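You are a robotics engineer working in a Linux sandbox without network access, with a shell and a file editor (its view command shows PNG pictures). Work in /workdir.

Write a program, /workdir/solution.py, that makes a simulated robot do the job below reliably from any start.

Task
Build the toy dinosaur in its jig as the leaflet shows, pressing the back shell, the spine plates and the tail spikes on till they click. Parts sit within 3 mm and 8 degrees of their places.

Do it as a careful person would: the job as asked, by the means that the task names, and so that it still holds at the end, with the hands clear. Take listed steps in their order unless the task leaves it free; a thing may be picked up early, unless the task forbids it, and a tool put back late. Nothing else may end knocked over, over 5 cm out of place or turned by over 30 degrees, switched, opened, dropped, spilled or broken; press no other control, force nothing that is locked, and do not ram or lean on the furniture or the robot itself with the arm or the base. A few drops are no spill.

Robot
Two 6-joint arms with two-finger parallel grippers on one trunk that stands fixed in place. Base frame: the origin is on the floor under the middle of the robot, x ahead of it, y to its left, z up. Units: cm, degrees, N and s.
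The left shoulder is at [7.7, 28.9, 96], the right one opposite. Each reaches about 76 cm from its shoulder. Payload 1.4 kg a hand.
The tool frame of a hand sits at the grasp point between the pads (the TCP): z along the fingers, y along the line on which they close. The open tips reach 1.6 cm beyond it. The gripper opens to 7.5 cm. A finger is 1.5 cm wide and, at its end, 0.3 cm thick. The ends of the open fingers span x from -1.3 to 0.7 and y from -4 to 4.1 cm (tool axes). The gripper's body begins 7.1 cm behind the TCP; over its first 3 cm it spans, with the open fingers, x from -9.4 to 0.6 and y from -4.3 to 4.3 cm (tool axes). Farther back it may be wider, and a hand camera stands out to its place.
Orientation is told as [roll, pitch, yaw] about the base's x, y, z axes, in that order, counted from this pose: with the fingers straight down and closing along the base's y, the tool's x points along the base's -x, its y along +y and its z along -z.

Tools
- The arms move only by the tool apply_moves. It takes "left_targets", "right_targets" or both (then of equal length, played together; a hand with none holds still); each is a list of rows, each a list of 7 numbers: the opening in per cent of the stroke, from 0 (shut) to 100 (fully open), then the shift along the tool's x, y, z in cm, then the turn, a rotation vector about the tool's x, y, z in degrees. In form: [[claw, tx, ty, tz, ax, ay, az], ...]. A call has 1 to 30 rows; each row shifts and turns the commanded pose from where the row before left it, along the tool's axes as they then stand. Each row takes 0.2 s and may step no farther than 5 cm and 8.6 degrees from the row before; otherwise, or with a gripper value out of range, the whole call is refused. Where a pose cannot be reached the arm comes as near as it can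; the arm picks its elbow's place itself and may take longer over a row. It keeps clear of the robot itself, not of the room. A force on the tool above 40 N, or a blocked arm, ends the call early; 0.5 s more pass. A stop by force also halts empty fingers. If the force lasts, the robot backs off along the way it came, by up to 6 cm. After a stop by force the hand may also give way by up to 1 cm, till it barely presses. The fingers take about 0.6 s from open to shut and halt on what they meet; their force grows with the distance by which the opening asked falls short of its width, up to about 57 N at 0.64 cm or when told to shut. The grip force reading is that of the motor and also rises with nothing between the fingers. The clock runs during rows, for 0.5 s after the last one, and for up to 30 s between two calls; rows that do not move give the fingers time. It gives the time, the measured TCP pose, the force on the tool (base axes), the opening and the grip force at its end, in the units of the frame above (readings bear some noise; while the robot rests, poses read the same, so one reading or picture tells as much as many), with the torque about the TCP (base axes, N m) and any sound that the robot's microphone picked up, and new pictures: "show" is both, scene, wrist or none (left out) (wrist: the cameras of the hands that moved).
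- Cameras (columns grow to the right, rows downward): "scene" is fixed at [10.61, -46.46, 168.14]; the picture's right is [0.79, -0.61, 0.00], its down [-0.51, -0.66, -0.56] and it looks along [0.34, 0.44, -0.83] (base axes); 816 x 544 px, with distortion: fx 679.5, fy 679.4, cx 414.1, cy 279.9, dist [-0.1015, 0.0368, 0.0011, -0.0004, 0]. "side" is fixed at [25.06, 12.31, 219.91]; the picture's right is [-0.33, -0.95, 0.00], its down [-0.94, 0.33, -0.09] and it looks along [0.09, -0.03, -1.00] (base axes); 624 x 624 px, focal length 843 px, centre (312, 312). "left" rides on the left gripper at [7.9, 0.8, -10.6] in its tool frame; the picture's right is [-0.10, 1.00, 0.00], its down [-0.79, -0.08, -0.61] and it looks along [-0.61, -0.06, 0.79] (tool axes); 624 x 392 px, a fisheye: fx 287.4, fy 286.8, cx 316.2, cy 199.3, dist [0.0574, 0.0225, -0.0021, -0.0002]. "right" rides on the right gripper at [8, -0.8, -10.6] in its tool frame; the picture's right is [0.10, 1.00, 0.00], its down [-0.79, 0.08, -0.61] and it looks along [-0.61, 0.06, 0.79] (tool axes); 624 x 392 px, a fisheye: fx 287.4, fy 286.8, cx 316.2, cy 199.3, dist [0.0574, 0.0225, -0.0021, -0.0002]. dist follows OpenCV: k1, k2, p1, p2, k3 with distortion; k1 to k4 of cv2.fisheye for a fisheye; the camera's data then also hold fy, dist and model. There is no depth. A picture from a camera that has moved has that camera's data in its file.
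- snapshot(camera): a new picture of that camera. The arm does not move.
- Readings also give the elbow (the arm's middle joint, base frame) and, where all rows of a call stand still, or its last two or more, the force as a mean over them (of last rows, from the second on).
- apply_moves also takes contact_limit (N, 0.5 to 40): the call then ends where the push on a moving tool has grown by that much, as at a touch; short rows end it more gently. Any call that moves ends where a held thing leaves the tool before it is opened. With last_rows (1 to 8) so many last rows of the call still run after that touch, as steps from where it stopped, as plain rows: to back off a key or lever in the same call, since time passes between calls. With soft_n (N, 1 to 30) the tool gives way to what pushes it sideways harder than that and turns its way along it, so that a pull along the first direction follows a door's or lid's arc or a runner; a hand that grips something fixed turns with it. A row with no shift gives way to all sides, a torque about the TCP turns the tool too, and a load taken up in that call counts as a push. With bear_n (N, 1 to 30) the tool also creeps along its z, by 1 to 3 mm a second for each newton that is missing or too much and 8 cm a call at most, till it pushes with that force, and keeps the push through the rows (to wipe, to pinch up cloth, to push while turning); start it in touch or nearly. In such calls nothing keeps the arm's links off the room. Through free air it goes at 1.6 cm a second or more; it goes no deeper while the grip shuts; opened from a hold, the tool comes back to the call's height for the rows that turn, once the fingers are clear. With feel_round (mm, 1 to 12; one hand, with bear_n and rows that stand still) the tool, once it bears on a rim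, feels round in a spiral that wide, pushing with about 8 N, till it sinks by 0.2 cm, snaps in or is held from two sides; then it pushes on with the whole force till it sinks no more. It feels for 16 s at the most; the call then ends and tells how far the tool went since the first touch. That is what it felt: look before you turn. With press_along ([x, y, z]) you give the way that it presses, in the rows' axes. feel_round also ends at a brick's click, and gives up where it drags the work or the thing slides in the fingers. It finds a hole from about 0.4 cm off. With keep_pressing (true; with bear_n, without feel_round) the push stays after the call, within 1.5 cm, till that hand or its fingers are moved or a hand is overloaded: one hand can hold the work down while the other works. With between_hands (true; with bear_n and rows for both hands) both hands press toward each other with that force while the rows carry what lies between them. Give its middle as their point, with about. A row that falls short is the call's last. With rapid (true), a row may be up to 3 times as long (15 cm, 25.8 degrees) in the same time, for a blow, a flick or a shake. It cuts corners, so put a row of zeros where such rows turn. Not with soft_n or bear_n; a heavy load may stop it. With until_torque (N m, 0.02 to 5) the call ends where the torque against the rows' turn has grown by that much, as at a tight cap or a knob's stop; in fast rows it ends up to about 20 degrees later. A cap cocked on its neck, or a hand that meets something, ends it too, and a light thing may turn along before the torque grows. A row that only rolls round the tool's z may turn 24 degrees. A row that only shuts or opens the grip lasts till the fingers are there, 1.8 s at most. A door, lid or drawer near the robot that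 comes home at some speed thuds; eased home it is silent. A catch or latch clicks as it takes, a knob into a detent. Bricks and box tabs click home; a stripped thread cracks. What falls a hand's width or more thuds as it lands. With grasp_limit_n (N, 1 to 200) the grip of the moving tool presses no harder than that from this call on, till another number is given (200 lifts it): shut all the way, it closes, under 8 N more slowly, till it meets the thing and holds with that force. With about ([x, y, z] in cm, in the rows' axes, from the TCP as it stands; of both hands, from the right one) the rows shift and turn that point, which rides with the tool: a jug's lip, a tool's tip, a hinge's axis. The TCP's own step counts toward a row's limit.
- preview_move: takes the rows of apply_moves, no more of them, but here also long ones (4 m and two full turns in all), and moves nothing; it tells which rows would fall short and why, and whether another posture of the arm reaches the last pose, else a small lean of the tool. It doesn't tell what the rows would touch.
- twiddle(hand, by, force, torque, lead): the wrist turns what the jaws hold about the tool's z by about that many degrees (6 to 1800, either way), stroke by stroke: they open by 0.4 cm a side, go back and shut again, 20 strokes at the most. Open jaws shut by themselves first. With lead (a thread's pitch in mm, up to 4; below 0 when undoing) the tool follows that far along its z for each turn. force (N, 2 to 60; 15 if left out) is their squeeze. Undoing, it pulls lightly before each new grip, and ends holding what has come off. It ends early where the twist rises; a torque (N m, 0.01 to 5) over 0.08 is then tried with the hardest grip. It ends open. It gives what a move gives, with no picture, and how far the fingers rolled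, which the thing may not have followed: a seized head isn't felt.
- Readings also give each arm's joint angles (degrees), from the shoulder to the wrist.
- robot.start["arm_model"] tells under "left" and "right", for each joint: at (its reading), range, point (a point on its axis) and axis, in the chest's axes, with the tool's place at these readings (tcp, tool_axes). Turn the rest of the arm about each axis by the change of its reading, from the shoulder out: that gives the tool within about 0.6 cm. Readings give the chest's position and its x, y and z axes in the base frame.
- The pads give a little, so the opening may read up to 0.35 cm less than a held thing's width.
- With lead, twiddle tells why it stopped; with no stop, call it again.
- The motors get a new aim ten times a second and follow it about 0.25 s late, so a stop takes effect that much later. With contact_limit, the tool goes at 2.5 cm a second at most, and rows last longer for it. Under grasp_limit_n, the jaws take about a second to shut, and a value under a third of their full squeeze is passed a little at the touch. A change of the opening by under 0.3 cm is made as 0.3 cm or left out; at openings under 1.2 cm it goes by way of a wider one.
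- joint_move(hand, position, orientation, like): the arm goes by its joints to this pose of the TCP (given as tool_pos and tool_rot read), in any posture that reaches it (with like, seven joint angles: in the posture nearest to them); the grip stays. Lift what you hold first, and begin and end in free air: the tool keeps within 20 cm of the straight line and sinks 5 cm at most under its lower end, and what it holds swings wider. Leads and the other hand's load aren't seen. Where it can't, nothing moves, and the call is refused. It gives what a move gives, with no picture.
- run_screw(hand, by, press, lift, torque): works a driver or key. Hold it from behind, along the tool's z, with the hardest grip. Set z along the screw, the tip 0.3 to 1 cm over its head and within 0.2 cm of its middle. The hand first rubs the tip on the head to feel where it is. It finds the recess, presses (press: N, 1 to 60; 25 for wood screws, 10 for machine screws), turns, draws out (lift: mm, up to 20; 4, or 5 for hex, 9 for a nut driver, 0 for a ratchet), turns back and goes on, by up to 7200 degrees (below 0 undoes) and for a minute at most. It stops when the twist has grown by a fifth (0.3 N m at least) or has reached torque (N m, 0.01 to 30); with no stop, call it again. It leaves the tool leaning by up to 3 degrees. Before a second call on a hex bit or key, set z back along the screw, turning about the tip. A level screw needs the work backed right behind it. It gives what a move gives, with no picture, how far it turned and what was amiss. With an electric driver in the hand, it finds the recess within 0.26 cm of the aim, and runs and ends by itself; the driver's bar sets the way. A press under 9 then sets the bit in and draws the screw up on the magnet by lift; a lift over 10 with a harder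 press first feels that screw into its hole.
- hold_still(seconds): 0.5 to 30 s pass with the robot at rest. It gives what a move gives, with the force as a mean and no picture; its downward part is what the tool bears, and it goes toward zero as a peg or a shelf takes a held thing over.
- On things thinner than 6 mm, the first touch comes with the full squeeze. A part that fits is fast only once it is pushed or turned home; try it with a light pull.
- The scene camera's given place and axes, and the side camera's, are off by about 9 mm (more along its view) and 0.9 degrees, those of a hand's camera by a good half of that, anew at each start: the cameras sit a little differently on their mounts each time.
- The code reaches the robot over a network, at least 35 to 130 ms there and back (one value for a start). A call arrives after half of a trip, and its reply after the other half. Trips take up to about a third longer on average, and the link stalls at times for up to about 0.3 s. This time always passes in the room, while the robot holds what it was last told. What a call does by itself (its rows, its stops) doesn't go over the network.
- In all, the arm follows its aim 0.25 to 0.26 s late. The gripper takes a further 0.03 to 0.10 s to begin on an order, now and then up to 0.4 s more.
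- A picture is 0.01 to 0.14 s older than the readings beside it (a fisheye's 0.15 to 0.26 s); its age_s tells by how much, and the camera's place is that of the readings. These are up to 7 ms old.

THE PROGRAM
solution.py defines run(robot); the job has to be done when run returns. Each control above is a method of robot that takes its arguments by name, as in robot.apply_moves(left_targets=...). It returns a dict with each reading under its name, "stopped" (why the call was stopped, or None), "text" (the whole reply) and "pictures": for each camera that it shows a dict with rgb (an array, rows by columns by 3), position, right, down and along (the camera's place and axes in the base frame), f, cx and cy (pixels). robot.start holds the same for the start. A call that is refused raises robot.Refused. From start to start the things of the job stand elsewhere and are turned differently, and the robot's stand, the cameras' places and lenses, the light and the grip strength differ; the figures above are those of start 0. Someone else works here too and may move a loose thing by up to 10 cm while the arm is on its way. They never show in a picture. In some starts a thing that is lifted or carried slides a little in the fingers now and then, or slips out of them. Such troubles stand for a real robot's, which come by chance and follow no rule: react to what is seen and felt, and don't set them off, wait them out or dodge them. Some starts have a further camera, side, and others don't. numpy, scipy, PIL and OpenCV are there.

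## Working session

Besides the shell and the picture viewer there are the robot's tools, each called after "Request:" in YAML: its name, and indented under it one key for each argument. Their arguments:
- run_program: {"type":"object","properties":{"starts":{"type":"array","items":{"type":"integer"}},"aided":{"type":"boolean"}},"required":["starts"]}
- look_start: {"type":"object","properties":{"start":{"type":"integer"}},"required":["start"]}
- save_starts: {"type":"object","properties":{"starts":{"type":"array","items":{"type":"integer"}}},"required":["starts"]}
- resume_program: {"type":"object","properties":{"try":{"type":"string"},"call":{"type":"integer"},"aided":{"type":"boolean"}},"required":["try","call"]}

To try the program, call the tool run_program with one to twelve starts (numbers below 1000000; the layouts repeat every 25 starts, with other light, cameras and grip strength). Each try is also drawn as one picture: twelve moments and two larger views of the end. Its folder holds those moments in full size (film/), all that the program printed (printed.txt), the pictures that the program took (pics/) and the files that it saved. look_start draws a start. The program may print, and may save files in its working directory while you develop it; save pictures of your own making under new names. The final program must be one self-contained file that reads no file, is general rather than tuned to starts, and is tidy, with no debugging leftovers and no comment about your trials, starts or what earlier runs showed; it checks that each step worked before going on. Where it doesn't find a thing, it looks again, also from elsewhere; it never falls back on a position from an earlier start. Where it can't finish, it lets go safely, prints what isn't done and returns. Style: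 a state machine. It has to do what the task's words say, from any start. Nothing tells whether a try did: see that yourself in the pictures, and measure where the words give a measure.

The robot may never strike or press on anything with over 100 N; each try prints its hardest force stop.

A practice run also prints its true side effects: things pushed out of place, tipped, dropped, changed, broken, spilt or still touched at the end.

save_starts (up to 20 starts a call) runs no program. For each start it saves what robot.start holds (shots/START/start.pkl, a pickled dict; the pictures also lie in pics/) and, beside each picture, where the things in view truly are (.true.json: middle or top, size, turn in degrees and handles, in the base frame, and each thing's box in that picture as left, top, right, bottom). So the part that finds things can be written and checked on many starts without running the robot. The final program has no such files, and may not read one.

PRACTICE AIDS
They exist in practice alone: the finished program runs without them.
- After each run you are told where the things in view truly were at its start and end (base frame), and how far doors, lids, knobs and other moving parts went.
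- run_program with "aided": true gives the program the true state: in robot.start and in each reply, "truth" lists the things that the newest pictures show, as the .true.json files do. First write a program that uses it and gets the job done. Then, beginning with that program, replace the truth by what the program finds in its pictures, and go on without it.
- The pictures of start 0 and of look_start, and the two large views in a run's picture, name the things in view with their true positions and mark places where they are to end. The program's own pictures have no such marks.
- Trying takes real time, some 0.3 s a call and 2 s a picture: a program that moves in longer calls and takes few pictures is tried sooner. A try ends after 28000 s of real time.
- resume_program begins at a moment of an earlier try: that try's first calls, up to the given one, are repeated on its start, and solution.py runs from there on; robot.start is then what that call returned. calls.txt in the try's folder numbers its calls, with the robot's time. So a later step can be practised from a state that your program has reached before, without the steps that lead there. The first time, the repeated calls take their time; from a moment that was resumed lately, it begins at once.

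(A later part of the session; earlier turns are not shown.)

```bash
cd /workdir && cat build.sh && wc -l src/*.py && cat src/i_planning.py
```

```text
cd /workdir; cat src/*.py > solution.py; [ -n "$1" ] && cat "$@" >> solution.py; python3 -c "import ast;ast.parse(open('/workdir/solution.py').read())"; wc -l solution.py
   208 src/a_geometry.py
    50 src/b0_paints.py
   243 src/b1_models.py
    69 src/b2_leaflet.py
   284 src/c_fitting.py
    89 src/d_kinematics.py
   266 src/e_arm.py
   147 src/f_routes.py
   228 src/g_scene.py
   132 src/h_finding.py
   296 src/i_planning.py
   401 src/j_skills.py
   210 src/k_builder.py
  2623 total


# ---------------------------------------------------------------- grasps and plans

# Per kind of part, the ways to pinch it: (centre, closing axis, width, spots of the pad, penalty).
# A spot of the pad is given by its x and its distance from the fingertip.
DEEP, SHALLOW = [(-0.1, 0.65)], [(0, 0.35)]
CORNERS = [(0.5, 0.2), (-0.5, 0.2)]
PINCHES = {
    "belly": [((x, 0, -0.6), Y, 5.4, DEEP, 0.15 * abs(x)) for x in (0, -1.5, 1.5)],
    "back": [((x, 0, 0.7), Y, 5.35, [(-0.1, 0.45)], 0.2 * abs(x)) for x in (0, -1, 1, -2.5, 2.5)],
    "leg": [((0.885, 0, 4.2), Y, 2.58, DEEP, 0), ((1.2, 0, 4.4), Y, 2.58, [(0, 0.6)], 0.2),
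            ((0.51, 0, 4.4), X, 2.52, SHALLOW, 0.5),
            *(((0.84, 0, 3.0), rotation(Z * angle) @ X, width, DEEP, 2.0)
              for angle, width in ((0, 1.7), (30, 2.0), (-30, 2.0), (90, 2.3)))],
    "head": [((2.9, 0, 1.3), Y, 1.95, DEEP, 0), ((1.2, 0, 1.3), Y, 2.2, DEEP, 0.4),
             ((4.9, 0, 1.12), Y, 2.14, SHALLOW, 0.8), ((4.6, 0, 1.12), Z, 2.2, DEEP, 2.0)],
    "tail": [((3.0, 0, 1.1), Y, 2.1, DEEP, 0), ((5.2, 0, 0.9), Y, 1.85, DEEP, 0.4),
             ((8.4, 0, 0.95), Y, 3.19, SHALLOW, 0.8), ((8.4, 0, 0.72), Z, 1.45, DEEP, 2.0)],
    "spike": [((0, 0, 0.82), Y, 1.2, SHALLOW, 0), ((0, 0, 0.82), Y, 1.2, [(0, 0.2)], 3.5)],
    **{kind: [((0, 0, 1.05), Y, 0.5, DEEP, 0), ((0, 0, 0.466 * high[2]), X, 2 * high[0], SHALLOW + CORNERS, 1.5)]
       for kind in PLATES for high in [SHAPES[kind].bounds[1]]}}
# Pinches that will do only for moving a part to a better spot.
ROUGH_PINCHES = {
    "belly": [((x, 0, -0.6), Y, 5.4, DEEP, 1) for x in (-4.3, 4.3)],
    "back": [((x, 0, 0.7), Y, 5.3, [(-0.1, 0.45)], 1) for x in (-4.3, 4.3)],
    "leg": [((0.85, 0, z), rotation(Z * angle) @ X, 2.0, SHALLOW, 0.5) for z in (0.6, 1.8) for angle in (0, 45, 90, 135)]
    + [((0.6, 0, 2.85), Z, 5.7, SHALLOW, 1)],
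    "head": [((6.3, 0, 0.95), Y, 1.85, SHALLOW, 1), ((1.0, 0, 1.4), Z, 2.7, DEEP, 2), ((3.2, 0, 1.25), Z, 1.85, DEEP, 1.5)],
    "tail": [((1.0, 0, 1.3), Y, 2.3, DEEP, 1), ((10.6, 0, 0.9), Y, 3.19, SHALLOW, 1), ((3.0, 0, 1.1), Z, 2.2, DEEP, 1.5)],
    "spike": [((0, 0, 0.97), Z, 3.21, SHALLOW, 0.5), ((0, 0, 1.3), Y, 1.0, SHALLOW, 1), ((0, 0, 0.2), Y, 1.2, SHALLOW, 0.3)],
    **{kind: [((0, 0, (high[2] - 0.7) / 2), Z, high[2] + 0.7, CORNERS, 1)]
       for kind in PLATES for high in [SHAPES[kind].bounds[1]]}}
FINGER_GAP = 0.45
HOVER = 2.5
REGRASP_COST = 4.0
SNAP_FORCE = 18
MOST_GIVE = 10  # the robot stops where the command leads the tool by much more than this
# Who takes a part and how, and where it goes. If that is a site, the pose is relative to the site.
Move = collections.namedtuple("Move", "cost part arm grasp site pose")


class Grasp:
    """The tool's pose in a part's frame, and the width of the part there. A rough grasp may shift the part."""

    def __init__(self, frame, width, penalty=0.0, rough=False):
        self.frame, self.width, self.penalty, self.rough = frame, width, penalty, rough
        self.opening = min(max(width + 2 * FINGER_GAP, 1.5), STROKE)

    def turned(self, turn):
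        return Grasp(turn @ self.frame, self.width, self.penalty, self.rough)


def pinching(centre, axis, spots, tilts):
    """The poses of the tool, at each tilt about the closing axis, that put a spot of the pads on a centre."""
    approach = unit(np.cross(np.cross(axis, -Z if abs(axis[2]) < 0.9 else X), axis))
    for (x, bite), y, tilt in itertools.product(spots, (axis, -axis), tilts):
        z = rotation(axis * tilt) @ approach
        yield pose(centre, np.c_[np.cross(y, z), y, z]) @ pose((-x, 0, bite - FINGERTIP)), bite


@functools.cache
def grasps_of(kind):
    found = []
    for centre, axis, width, spots, penalty in PINCHES[kind]:
        finger = FINGER_POINTS + Y * width / 2
        points = np.vstack([finger, finger * [1, -1, 1], PALM_POINTS])
        for frame, bite in pinching(centre, axis, spots, np.arange(0, 360, 7.5)):
            if SHAPES[kind].clearance(carry(frame, points), 0).min() > -0.13:
                if width < 1.5 and frame[2, 2] < 0:
                    lowest = carry(frame, finger[finger[:, 2] > 1])[:, 2].min()
                    frame = shifted(frame, Z * max((0.1 if kind == "spike" else 0.4) - lowest, 0))
                found.append(Grasp(frame, width, penalty + 2 * max(0.3 - bite, 0)))
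    return found


def rough_grasps(part):
    """Grasps of a lying part whose closing axis is askew, so that the part turns as the fingers shut."""
    found, ground = [], carry(part.pose, part.shape.corners)[:, 2].min()
    for centre, axis, width, spots, penalty in PINCHES[part.name] + ROUGH_PINCHES[part.name]:
        centre, lengthwise, axis = carry(part.pose, centre), width > 2.8 and abs(axis[2]) > 0.9, part.pose[:3, :3] @ axis
        yaws = (0, -12, 12) if lengthwise else (0, -16, 16, -32, 32)
        for yaw, skew in itertools.product(yaws, (0, -11, 11, -22, 22)):
            closing = rotation(Z * (heading(axis) + yaw)) @ rotation(Y * skew) @ X
            askew = min(angle_between(closing, axis), angle_between(closing, -axis))
            if askew < 40:
                span = width + 0.45 * (width * (1 / np.cos(np.radians(askew)) - 1) + 1.5 * np.tan(np.radians(abs(yaw))))
                tips = np.vstack(mirrored([(PAD_EDGE, span / 2 + FINGER_GAP + 0.36, FINGERTIP)]))
                for tool, bite in pinching(centre, closing, spots, range(-50, 51, 10)):
                    lift = max(ground + 0.1 - carry(tool, tips)[:, 2].min(), 0)
                    if lift < bite + 0.1:
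                        found.append(Grasp(inverse(part.pose) @ shifted(tool, Z * lift), span,
                                           penalty + (askew / 22) ** 2 + 4 * lift + 0.5, rough=True))
    return found


def make_pokes():
    """The poses in which the shut fingers rest across the back shell's middle slot; if they lean, on their corner."""
    top, pokes = pose(Z * SHAPES["back"].bounds[1, 2]), []
    for yaw, pitch in itertools.product([*range(45, 136, 15), *range(225, 316, 15)], range(-40, 41, 10)):
        tool = turned(Z * yaw) @ turned(Y * pitch) @ DOWN
        pokes.append(Grasp(top @ tool @ pose(X * PAD_EDGE * np.sign(tool[2, 0].round(3)) - Z * FINGERTIP), 0))
    return pokes


def way_up(tool):
    """The steepest way out that lies in the plane of the pads."""
    return unit(Z - tool[2, 1] * tool[:3, 1])


def sunk_depth(part, frame, tool):
    """How far the fingertips reach below the top of the part."""
    return carry(frame, part.shape.corners)[:, 2].max() - carry(tool, FINGER_POINTS)[:, 2].min()


def hover_height(part, frame, grasp, site):
    """How far above its place the hand stands clear, with or without the part."""
    return max(sunk_depth(part, frame, frame @ grasp.frame), 0 if site is None else ENTRIES[part.name].clear) + HOVER


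def alike(tools, tool):
    """Which of the poses are much like this one."""
    return (np.linalg.norm(tools[:, :3, 3] - tool[:3, 3], axis=1) < 1.5) & ((tools * tool)[:, :3, :3].sum((1, 2)) > 2.85)


def thinned(items, most):
    return items[::1 + len(items) // most]


class Planner:
    """Finds the hand and the grasp that take a part to a site, by way of other places if need be.

    Costs come as tables with a row per arm and a column per grasp; inf marks what can't be done.
    """

    def __init__(self, scene, arms, part, grasps):
        self.scene, self.arms, self.part, self.grasps = scene, arms, part, grasps

    def costs(self, frame, site=None, among=True, most_skew=25):
        """The cost of holding the part at a pose."""
        tools = frame @ np.array([grasp.frame for grasp in self.grasps])
        lean = np.degrees(np.arccos(np.clip(-tools[:, 2, 2], -1, 1)))
        skew = np.degrees(np.arcsin(np.abs(tools[:, 2, 1]) - 1e-9))
        allowed = among & np.tile((lean < 62) & (skew < most_skew), (2, 1))
        costs = np.where(allowed, (lean / 45) ** 2 + (2 * skew / most_skew) ** 2, np.inf)
        spare = site is not None and site.kind != self.part.name
        if site is not None and site.rolls:
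            costs += [1 if spare else 10 * (grasp.width > 1) for grasp in self.grasps]
        bodies = self.scene.bodies(self.part) + [Body(self.part.shape, frame)]
        for arm, cost in zip(self.arms, costs):
            cost += 3 * sum(alike(tools, tool) for culprit, tool in self.scene.flops if culprit is arm) ** 2
            for height in (0, 1):
                live = np.nonzero(np.isfinite(cost))[0]
                if len(live):
                    frames = tools[live]
                    for tool, k in zip(frames, live if height else []):
                        tool[:3, 3] += way_up(tool) * hover_height(self.part, frame, self.grasps[k], site)
                    angles, awkward = reach(arm, frames, self.scene)
                    cost[live] += awkward * (1.5 - height)
                    if site is not None and site.snaps and not (spare or height or self.part.name == "back"):
                        cost[live] += np.maximum(arm.give(angles) * SNAP_FORCE - MOST_GIVE, 0)
            for k in np.nonzero(np.isfinite(cost))[0]:
                grasp = self.grasps[k]
                tight = self.tightness(arm, tools[k], grasp, bodies)
                if np.isinf(tight) and spare and grasp.width > 1:  # a plate may be let go before it is quite down
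                    tight = 6 + self.tightness(arm, shifted(tools[k], 0.25 * Z), grasp, bodies)
                cost[k] += grasp.penalty + tight
        return costs

    def tightness(self, arm, tool, grasp, bodies):
        """The cost of the little room that the hand has at a grasp and on the way out of it."""
        points, needs = hand_points(arm, grasp.opening)
        lifts = way_up(tool) * np.array([0, 0.6, 1.3, 2.2, 3.4, 5])[:, None, None]
        thin = self.part.name in ("spike", *PLATES)  # the fingertips may come down on the ground round these
        gap = room(carry(tool, points) + lifts + 0.07 * thin * Z, needs, bodies, 0.35).min()
        if gap < -0.04:
            return np.inf
        shut = carry(tool, hand_points(arm, grasp.width * (grasp.width > 1))[0]) + lifts[:3]
        others = room(shut, needs, [body for body in bodies[:-1] if body.name not in ("mat", "jig")], 0.6, -np.inf).min()
        blind = share_in_sight(bodies[-1], carry(tool, arm.mount[:3, 3]), [*bodies[:-1], arm.beam]) < 0.2
        return np.inf if others < 0.03 else 2 * (1 - gap / 0.35) ** 2 + 5 * (1 - others / 0.6) ** 2 + 3 * blind

    def poses_in(self, site):
        return [site.pose @ turn for turn in twins(self.part.name)]

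    def on_mat(self, attitude, near, margin):
        """The poses of the part, turned about the vertical from an attitude, on free spots of the mat, nearest first."""
        shape = self.part.shape
        lying = pose(rot=attitude) @ pose(-shape.centre)
        lying = shifted(lying, -Z * carry(lying, shape.corners)[:, 2].min())
        spots = np.array(list(itertools.product((-13, -10.5, -2, 4, 10), range(-44, 36, 4), [0])))
        found, others = [], [body for body in self.scene.bodies(self.part) if body.name != "mat"]
        for spot in spots[np.argsort(np.linalg.norm(spots - near, axis=1))]:
            frames = np.array([pose(spot, rotation(Z * yaw)) @ lying for yaw in range(0, 360, 30)])
            skins = carry(frames, shape.skin[::3])
            inside = (skins[..., :2] - margin > MAT_EDGES[::2]) & (skins[..., :2] + margin < MAT_EDGES[1::2])
            found += list(frames[inside.all((1, 2)) & (room(skins, np.zeros(1), others, margin, -np.inf) >= margin)])
        return found

    def stops(self, target):
        """(site, pose) of the places where the part may be set down the right way up, the nearest first."""
        if self.part.name in PLATES:
            spare = [site for site in self.scene.sites if site.takes(self.part.name) and site.kind != self.part.name]
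            return [(site, frame) for site in spare for frame in self.poses_in(site)]
        upright = rotation(turn_onto(RESTS[self.part.name][0], -Z))
        return [(None, frame) for frame in self.on_mat(upright, (self.part.centre + 2 * target.pose[:3, 3]) / 3, 1.0)]

    def move(self, costs, site, frame, more=0.0):
        arm, grasp = np.unravel_index(np.argmin(costs), costs.shape)
        return Move(costs.min() + more, self.part, self.arms[arm], self.grasps[grasp], site,
                    frame if site is None else inverse(site.pose) @ frame)

    def ends(self, target):
        """The cost of holding the part in the target, for each of its poses there."""
        return np.array([self.costs(frame, target) for frame in self.poses_in(target)])

    def plan(self, target, start, ends, direct=True):
        """The first move of the cheapest way with one stop at most, given the cost of taking the part up."""
        end = ends.min(0)
        best = cheapest(self.move(start + costs, target, frame, 0 if direct else np.inf)
                        for costs, frame in zip(ends, self.poses_in(target)))
        if best.cost > start.min() + end.min() + REGRASP_COST + 1:
            among, tried = (start < start.min() + 3) | (end < end.min() + 3), 0
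            for site, frame in self.stops(target):
                costs = self.costs(frame, site, among)
                best = cheapest([best, self.move(start + costs, site, frame, (costs + end).min() + REGRASP_COST)])
                tried += 1 if np.isfinite(best.cost) else 0.1
                if tried > 40:
                    break
        return best

    def roughened(self, start):
        """A planner that knows rough grasps too, and the cost of taking the part up by its grasps."""
        if self.part.site is not None or any(arm.held is not None for arm in self.arms):
            return self, start
        rough = Planner(self.scene, self.arms, self.part, rough_grasps(self.part))
        return (Planner(self.scene, self.arms, self.part, self.grasps + rough.grasps),
                np.hstack([start, rough.costs(self.part.pose)]))

    def handiest(self, start, bias=0):
        """A planner for the best few grasps, and the cost of taking the part up by them."""
        best = np.unique(np.argsort(start + bias, axis=1)[:, :12])
        return Planner(self.scene, self.arms, self.part, [self.grasps[k] for k in best]), start[:, best]

    def detour(self, target, start, ends):
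        """The move to a place from which there is a plan; failing that, one that tips the part toward upright."""
        rough, rough_start = self.roughened(start)
        mover, start = rough.handiest(rough_start)
        if not np.isfinite(start).any():
            return mover.move(start, None, self.part.pose)
        stops, onward = thinned(self.stops(target), 60), ends.min(0)
        tables = [self.costs(frame, site) for site, frame in stops]
        for costs in tables:
            onward = np.minimum(onward, costs + (costs + ends.min(0)).min() + REGRASP_COST)
        if self.part.site is None:
            stops += [(None, frame) for frame in self.on_mat(self.part.pose[:3, :3], target.pose[:3, 3], 2.0)[:480:5]]
        moves = [mover.move(start + np.inf, None, self.part.pose)]
        for site, frame in stops:
            costs = start + mover.costs(frame, site, np.isfinite(start))
            if np.isfinite(costs).any():
                rest = (self.costs(frame, site, np.isfinite(onward)) + onward).min()
                moves.append(mover.move(costs, site, frame, rest + REGRASP_COST))
        best = cheapest(moves)
        return best if np.isfinite(best.cost) else rough.tumble(rough_start)

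    def tumble(self, start):
        """The move that lets the part go on the mat, as nearly upright as the hand can turn it."""
        attitude, down = self.part.pose[:3, :3], RESTS[self.part.name][0]
        turn = turn_onto(attitude @ down, -Z)
        leans = np.array([angle_between(grasp.frame[:3, 2], down) for grasp in self.grasps])
        mover, start = self.handiest(start, (leans / 15) ** 2)
        best = mover.move(start + np.inf, None, self.part.pose)
        for leeway, angle in itertools.product((0.4, 1.0), range(int(min(length(turn), 100)), -7, -7)):
            for frame in self.on_mat(rotation(unit(turn) * angle) @ attitude, np.zeros(3), 2.0)[:300:7]:
                costs = start + mover.costs(shifted(frame, Z * leeway), None, np.isfinite(start), 55)
                best = cheapest([best, mover.move(costs, None, frame, 50)])
            if np.isfinite(best.cost):
                break
        return best


def cheapest(moves):
    return min(moves, key=lambda move: move.cost)


def next_move(scene, arms, parts, target):
    """The first move toward filling a site with one of these parts. Its cost is inf if there is none."""
    planners = [Planner(scene, arms, part, grasps_of(part.name)) for part in parts]
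    ends = planners[0].ends(target)
    starts = [(planner, planner.costs(planner.part.pose, planner.part.site)) for planner in planners]
    starts.sort(key=lambda pair: min((pair[1] + ends).min(), pair[1].min() + REGRASP_COST + 10))
    for method, (planner, start) in itertools.product((Planner.plan, Planner.detour), starts):
        move = method(planner, target, start, ends)
        if np.isfinite(move.cost):
            break
    return move
```

```bash
cd /workdir && cat src/j_skills.py
```

```text
# ---------------------------------------------------------------- skills

# Where the tries at a site begin, ahead and across of where it is seen.
FEELERS = np.array([(-0.04, 0), (-0.15, 0), (-0.06, 0), (-0.1, 0.12), (-0.1, -0.12), (-0.3, 0), (0.1, 0),
                    (-0.1, 0.22), (-0.1, -0.22)])
LIGHT_PUSH = 2.5
PRESSES = np.array([7, 13, 17, 20, 23, 26, 29, 32])
STALL = 0.35  # how far the command may run on without a tool that is not held up


class Mishap(Exception):
    """Something did not go as planned."""


class Upset(Mishap):
    """A part has moved, through no fault of the plan."""


class Stuck(Mishap):
    """A part can't be placed the way it is held."""


class Hand:
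    """The things that one arm does with parts, each checked by eye or by feel."""

    def __init__(self, arm, scene):
        self.arm, self.scene = arm, scene
        self.grip_width = self.glimpse = None
        self.lead = np.zeros(3)
        self.trace = []  # dev

    def check(self, arrived):
        arm, part = self.arm, self.arm.held
        if part is not None and arm.width < min(0.5 * self.grip_width, self.grip_width - 0.15):
            arm.held = None
            self.scene.forget(part)
            raise Upset(f"the {part.name} slipped out")
        if not arrived:
            raise Mishap(arm.reply["stopped"] or "the arm found no way")

    def travel(self, angles):
        route = find_route(self.arm, angles, self.scene)
        self.check(route is not None and self.arm.go(route[1:]))

    def approach(self, goal):
        angles, miss = self.arm.calibration.solve(goal)
        if miss > 0.1 or room_from_robot(self.arm, angles[None])[0] < 0:
            raise Stuck("the place is out of reach")
        self.travel(angles)

    def slide(self, goal, stride=1.2):
        """Goes straight to a pose in short steps, each of which corrects the last."""
        start, self.lead = self.arm.pose, np.zeros(3)
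        count = int(length(twist_between(start, goal)[:3]) / stride) + 1
        for k in range(count):
            self.check(self.arm.step(blend(start, goal, (k + 1) / count)))

    def settle(self, goal, across, upward=0.15, point=(0, 0, 0), tries=6):
        """Steps to the goal till a point of the tool lies this near to where it should."""
        for _ in range(tries):
            miss = twist_between(self.arm.pose, goal, point)
            if length(miss[:2]) < across and abs(miss[2]) < upward and length(miss[3:]) < 1:
                return
            self.check(self.arm.step(goal))

    def creep(self, shift, fix, point):
        """Takes a small step down, and notes how far the command has run on without the tool."""
        arm, before = self.arm, self.arm.pose
        self.check(arm.creep(np.r_[shift, 0, 0, 0], fix, point))
        moved = twist_between(before, arm.pose, point)[:3]
        self.lead += shift + fix[:3] - moved * [1, 1, 2]
        self.lead[2] = min(self.lead[2], 0)
        if self.lead[2] == 0:
            arm.sag = arm.command - arm.angles - arm.drag * JOINT_FRICTION

    def lower(self, goal, across, point=np.zeros(3), way=Z):
        """Creeps down till a point of the tool is level with its goal. Returns whether nothing stopped it."""
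        for _ in range(25):
            miss = twist_between(self.arm.pose, goal, point)
            height = -miss[:3] @ way
            self.trace.append('%.0f,%.0f,%.0f' % tuple(-100 * miss[:3]))  # dev
            if height < 0.04:
                return True
            if -self.lead[2] > STALL * (1.3 if height < 0.35 else 3) or length(self.lead[:2]) > 1.1:
                break
            fix = np.r_[miss[:3] + height * way, 0, 0, miss[5]]
            drop = 0.03 if height < 0.3 and length(fix[:3]) > across else np.clip(0.5 * height, 0.07, 0.5)
            self.creep(-drop * way, 0.6 * fix, point)
        return False

    def touch_down(self, point, depth):
        """Creeps straight down till the tool rests on something, or has sunk this far."""
        start = self.arm.pose
        while -self.lead[2] < STALL and (sunk := -twist_between(start, self.arm.pose, point)[2]) < depth:
            self.creep(-Z * (0.12 if sunk < 0.3 else 0.2), np.zeros(6), point)

    def bear_down(self, force, point, depth=1.0):
        """Follows a light push down till the tool sinks no more, or has sunk this far."""
        start = self.arm.pose
        for _ in range(5):
            before = self.arm.pose
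            self.check(self.arm.push(force, point))
            if twist_between(before, self.arm.pose, point)[2] > -0.06 or -twist_between(start, self.arm.pose, point)[2] > depth:
                return

    def rubbing_axes(self, point):
        """The level directions in which the wrist can drag a point of the tool: forward only, and to both sides."""
        across = unit(self.arm.pose[:3, 1] * [1, 1, 0])
        ahead = np.cross(across, Z)
        return np.array([ahead * np.copysign(1, self.arm.jacobian(point)[2] @ self.arm.swinging(ahead, point)), across])

    def feel(self, point, sway):
        """Rubs a point of the tool forward over a rim, swaying from side to side, till it drops."""
        arm, start, axes = self.arm, self.arm.pose, self.rubbing_axes(point)
        moved, lag = np.zeros(3), 0.12
        for k in range(1, 9 if sway else 5):
            goal = np.array([(0.055 if sway else 0.08) * k, sway * (-1) ** k]) @ axes
            way = unit((goal - moved) * [1, 1, 0])
            self.check(arm.push(LIGHT_PUSH, point, arm.swinging(goal - moved + lag * way, point)))
            moved = twist_between(start, arm.pose, point)[:3]
            self.trace.append('f%.0f,%.0f,%.0f(%.0f)' % (*(100 * axes @ moved), 100 * moved[2], 100 * lag))  # dev
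            if moved[2] < -0.22:
                break
            lag = np.clip(lag + 0.6 * (goal - moved) @ way, 0, 0.6)

    def rise(self, height):
        self.slide(shifted(self.arm.pose, way_up(self.arm.pose) * height), 1.5)

    def look(self, *parts):
        view = self.scene.look(self.arm, *parts)
        if view.quality < 0.25:
            raise Mishap("the camera can't make out where it is")
        return view

    def study(self, part, least_quality=0.4):
        """Looks at a part. What has snapped home is not doubted, nor is what sits in a site and is seen badly."""
        view = self.look(part)
        plain = share_in_sight(part, view.eye, self.scene.bodies(part) + view.blockers) > 0.2
        plain &= part.site is None or unit(view.eye - part.centre)[2] > 0.25
        if part.root is part and part.quality < least_quality and plain:
            self.scene.forget(part)
            Search(self.scene, [view]).run()
            raise Mishap(f"the {part.name} is not where it should be")
        return view

    def fit_load(self, views, grasp, spread, reaches):
        """The held part's pose in the tool's frame as the views show it, and how well they bear it out."""
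        arm, tool = self.arm, self.arm.pose
        part = Part(arm.held.name, tool @ grasp)
        part.prior = (part.pose, stiffness([spread, 0.04, spread], [1, 3 + 4 * spread, 1], tool[:3, :3]))
        bodies = self.scene.bodies(arm.held) + gripper(tool, arm.width)
        quality = support(fit([(view, part) for view in views], [part], bodies, reaches, 200))
        return inverse(tool) @ part.pose, quality

    def load_has_slid(self, view):
        """Whether the hand's own camera sees the held part elsewhere than before. It can't tell just where."""
        glimpse, quality = self.fit_load([view], self.glimpse, 0.2, (12, 6, 3))
        slip = twist_between(self.glimpse, glimpse, self.arm.held.shape.centre)
        note('  held %.2f' % quality, show(slip), 'w', self.arm.width)  # dev
        return length(slip[:3]) > 0.1 or length(slip[3:]) > 4 or quality < 0.25

    def examine_load(self):
        """Has the other hand look from the side at how the part sits in the fingers."""
        arm, other, centre = self.arm, self.arm.partner, self.arm.held.shape.centre
        routes = (find_route(other, posture, self.scene) for posture in side_viewpoints(other, self.scene)[:8])
        route = next((route for route in routes if route is not None), None)
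        if route is None:
            note('  NO SIDE VIEW')  # dev
            return
        self.check(other.go(route[1:]))
        views = [self.scene.look(other), self.scene.look(arm)]
        views[1].trust = 0.1 if arm.held.name in ("spike", *PLATES) else 1
        self.check(other.go(route[-2::-1]))
        down = -way_up(arm.pose) @ arm.pose[:3, :3]
        starts = [twisted(arm.grasp, np.r_[drop * down, turn * Y], carry(arm.grasp, centre))
                  for drop in (0, 0.45, 0.9) for turn in (0, -12, 12)]
        fits = [self.fit_load(views, start, 0.5, (12, 6, 3)) for start in starts]
        grasp = max(fits, key=lambda pair: pair[1] - 0.006 * length(twist_between(arm.grasp, pair[0])[3:]))[0]
        grasp, quality = self.fit_load(views, grasp, 0.5, (4, 3))
        slip = twist_between(arm.grasp, grasp, ENTRIES[arm.held.name].key)
        note('  EXAMINE', len(views), '%.2f' % quality, show(slip), np.round([q for _, q in fits], 2))  # dev
        slid = length(slip[:3]) > 0.12 or length(slip[3:]) > 4
        if quality > 0.35:
            arm.grasp = blend(arm.grasp, grasp, 1 if slid else 0.4)
        views[1].trust = 1
        self.glimpse = self.fit_load(views[1:], arm.grasp, 0.2, (6, 3))[0]
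        if quality > 0.35 and (length(slip[:3]) > 0.3 or length(slip[3:]) > 6):
            raise Upset(f"the {arm.held.name} has slid in the fingers")

    @property
    def hold(self):
        """The grasp that the hand really has."""
        return Grasp(inverse(self.arm.grasp), self.grip_width + 0.1, rough=self.glimpse is None)

    def grab(self, part, grasp):
        """Shuts the fingers on a part."""
        def above(height):
            tool = part.pose @ grasp.frame
            return shifted(tool, way_up(tool) * height)

        arm, hover = self.arm, hover_height(part, part.pose, grasp, part.site)
        near = max(sunk_depth(part, part.pose, above(0)), 0.8) + 0.5
        arm.grip(grasp.opening)
        self.approach(above(hover))
        if self.scene.review(self.study(part), part):
            raise Upset("something has been moved")
        self.slide(above(near), 2.0)
        self.settle(above(near), 0.2, 0.3)
        self.trace = []  # dev
        self.lower(above(0.5), 0.3, way=way_up(arm.pose))
        self.study(part, 0.2)
        if not self.lower(above(0), 0.08, way=way_up(arm.pose)) and length(twist_between(above(0), arm.pose)[:3]) > 0.35:
            raise Mishap(f"the fingers don't get round the {part.name}")
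        note('  lower', *self.trace)  # dev
        note('  at grasp', show(twist_between(above(0), arm.pose)))  # dev
        if self.lead[2] < -STALL / 2:
            self.relax()
        self.check(arm.grip(0, grasp_limit_n=12 if grasp.rough else 200))
        note('  width', arm.width, 'of', grasp.width, 'force', arm.reply[arm.side + '_grasp_force'])  # dev
        if not max(0.15, grasp.width - (2.0 if grasp.rough else 0.6)) < arm.width < grasp.width + 0.5:
            self.scene.forget(part)
            raise Mishap(f"the fingers missed the {part.name}")
        view = self.scene.look(arm, part)
        part.move_to(part.pose)
        arm.held, arm.grasp, self.grip_width = part, inverse(arm.pose) @ part.pose, arm.width
        self.glimpse = None if grasp.rough else self.fit_load([view], arm.grasp, 0.2, (6, 3))[0]
        note('  grasp', show(twist_between(inverse(grasp.frame), arm.grasp, part.shape.centre)), '' if grasp.rough else 'glimpse ' + show(twist_between(arm.grasp, self.glimpse, part.shape.centre)))  # dev

    def take(self, part, grasp):
        """Picks a part up."""
        site, hover = part.site, hover_height(part, part.pose, grasp, part.site)
        self.grab(part, grasp)
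        if not self.draw_out(site):
            self.let_go(part.pose, site)
            raise Mishap(f"the {part.name} is jammed")
        self.rise(hover - 1.5)

    def draw_out(self, site):
        """Lifts the held part a little. If what it sat on comes along, puts both back and returns False."""
        start = self.arm.pose
        self.rise(1.5)
        if site is None or site.host is None:
            return True
        host = site.host.part.root
        if not self.scene.has_moved(host, self.look(host), self.arm.pose @ inverse(start)):
            return True
        note('  CAME ALONG')  # dev
        self.slide(start, 0.5)
        return False

    def relax(self):
        """Stops pushing, and stays where it is."""
        self.check(self.arm.go([self.arm.angles], 0))

    def let_go(self, frame, site=None, home=False):
        arm, part, grasp = self.arm, self.arm.held, self.hold
        self.relax()
        arm.held = None
        part.move_to(frame if site is None else site.pose, site, home)
        arm.grip(grasp.opening)
        self.rise(0.6)
        self.rise(hover_height(part, frame, grasp, site) - 0.6)

    def set_down(self, frame):
        """Puts the held part on the mat."""
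        def above(height):
            return shifted(frame, Z * height) @ inverse(arm.grasp)

        arm, part, rough = self.arm, self.arm.held, self.hold.rough
        self.approach(above(hover_height(part, frame, self.hold, None)))
        view = self.scene.look(arm)
        if self.scene.review(view, part):
            raise Upset("something has been moved")
        if not rough and self.load_has_slid(view):
            self.examine_load()
        self.slide(above(1.0), 1.5)
        self.lower(above(0), 0.3)
        note('  down', show(twist_between(above(0), arm.pose)))  # dev
        self.let_go(frame)
        part.lies_flat = True
        if rough or mismatch(part.name, frame, self.scene.nearest_rest(part))[1] > 5:
            self.scene.forget(part)
        else:
            self.study(part)

    def enter(self, site, twin, offset, doubtful):
        """One try at lowering the held part into a site. Returns whether it went in."""
        def above(height, aside=0.0):
            return shifted(seat() @ pose((aside, 0, height)), shift) @ twin @ inverse(arm.grasp)

        def seat():
            return levelled(site.pose) if site.snaps and site.kind != "back" else site.pose

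        def off_seat():
            return twist_between(seat() @ twin, arm.pose @ arm.grasp, entry.key)

        arm, entry, shift = self.arm, ENTRIES[self.arm.held.name], np.zeros(3)
        hosts = [] if site.host is None else [site.host.part]
        self.approach(above(hover_height(arm.held, site.pose @ twin, self.hold, site), entry.aside))
        if self.load_has_slid(self.look(*hosts)) or doubtful:
            self.examine_load()
        key = carry(arm.grasp, entry.key)
        shift = offset @ self.rubbing_axes(key)
        self.slide(above(entry.gates[0] + 1.3, entry.aside), 1.5)
        self.settle(above(entry.gates[0] + 1.0), 0.15, 0.3, key)
        self.lower(above(entry.gates[0] + 0.4), 0.3, key)
        self.look(*hosts)
        self.trace = []  # dev
        if all(self.lower(above(gate), 0.05, key) for gate in entry.gates):
            self.touch_down(key, entry.gates[-1])
        self.trace = self.trace[-2:] + ['>', show(off_seat()), '%.0f' % (100 * self.lead[2])]  # dev
        if off_seat()[2] > entry.gates[0] + 0.3:
            note('  enter', *self.trace, 'HIGH')  # dev
            self.relax()
            return False
        if off_seat()[2] > 0.2:
            self.bear_down(LIGHT_PUSH, key, off_seat()[2] + 0.35)
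        self.trace.append('b%.0f' % (100 * off_seat()[2]))  # dev
        for _ in entry.gates:
            if off_seat()[2] > entry.inside - 0.05:
                self.feel(key, 0 if site.rolls else 0.11)
                self.bear_down(LIGHT_PUSH, key, off_seat()[2] + 0.35)
        self.trace.append('b%.0f' % (100 * off_seat()[2]))  # dev
        if 0.2 < off_seat()[2] < entry.gates[-1] - 0.1:
            self.bear_down(2 * LIGHT_PUSH, key, off_seat()[2] + 0.35)
        note('  enter', *self.trace, show(off_seat()), arm.reply[arm.side + '_wrist_force'][2])  # dev
        self.relax()
        self.look(*hosts)
        note('  seat', show(off_seat()), 'axes', self.rubbing_axes(key)[0].round(1))  # dev
        return -0.3 < off_seat()[2] < entry.inside and length(off_seat()[:2]) < entry.leeway

    def insert(self, site, twin):
        """Lowers the held part into a site, presses it home if the grasp allows that, and lets go."""
        arm, part = self.arm, self.arm.held
        arm.sounds.clear()
        presses = 2 * (site.kind == part.name != "back" and site.snaps)
        for count, offset in enumerate(FEELERS if part.name in ("spike", *PLATES) else (FEELERS - FEELERS[0]) * 0.7):
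            inside = self.enter(site, twin, offset, count % 3 == (0 if part.name == "spike" else 2))
            if inside and presses:
                presses, inside = presses - 1, self.press(carry(arm.grasp, ENTRIES[part.name].key))
                self.relax()
            if inside or arm.snapped or not self.draw_out(site):
                break
        else:
            raise Stuck(f"the {part.name} does not go in")
        self.let_go(site.pose @ twin, site, site.kind == part.name and (arm.snapped or not site.snaps))
        self.study(part)

    def press(self, point):
        """Presses down harder and harder till something snaps home, and eases off.

        Returns False if the part can't be in its seat: it slid off, or it bore a push that must have snapped it.
        """
        arm, resting, start, before = self.arm, self.arm.command, self.arm.angles, self.arm.pose
        commands = resting + np.outer(PRESSES, arm.pushing(-Z, point))
        force, slid = 0, False
        for force, command in zip(PRESSES[room_from_robot(arm, commands) > -0.3], commands):
            if not arm.follow([command] * 2):
                force = 0
                break
            slid = length(twist_between(before, arm.pose, point)[:3]) > 0.7 + 0.04 * force
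            if arm.snapped or slid:
                break
        note('  press', force, show(twist_between(before, arm.pose, point)), arm.reply[arm.side + '_wrist_force'], arm.sounds)  # dev
        for share in (0.65, 0.35, 0.12, 0) if force else ():
            self.check(arm.follow([resting + arm.angles - start + arm.pushing(-Z * force * share, point)]))
        return arm.snapped or not slid and force < 23

    def press_in(self, part, grasp):
        """Grips a part that sits loose in its site, and presses it home."""
        arm, site = self.arm, part.site
        arm.sounds.clear()
        self.grab(part, grasp)
        key = carry(arm.grasp, ENTRIES[part.name].key)
        self.bear_down(LIGHT_PUSH, key, 0.3)
        self.press(key)
        self.let_go(part.pose, site, arm.snapped)
        self.study(part)

    def press_on(self, part, poke):
        """Presses the back shell home with the tips of the shut fingers."""
        def above(height):
            return shifted(part.pose @ poke.frame, Z * height)

        arm = self.arm
        arm.grip(0, grasp_limit_n=200)
        arm.sounds.clear()
        self.approach(above(HOVER))
        self.study(part)
        self.slide(above(1.2))
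        point = carry(inverse(poke.frame), Z * part.shape.bounds[1, 2])
        self.lower(above(0.4), 0.1, point)
        self.touch_down(point, 0.8)
        self.bear_down(LIGHT_PUSH, point, 0.3)
        self.press(point)
        part.site.done = arm.snapped
        self.relax()
        self.rise(HOVER)
        self.study(part)
```

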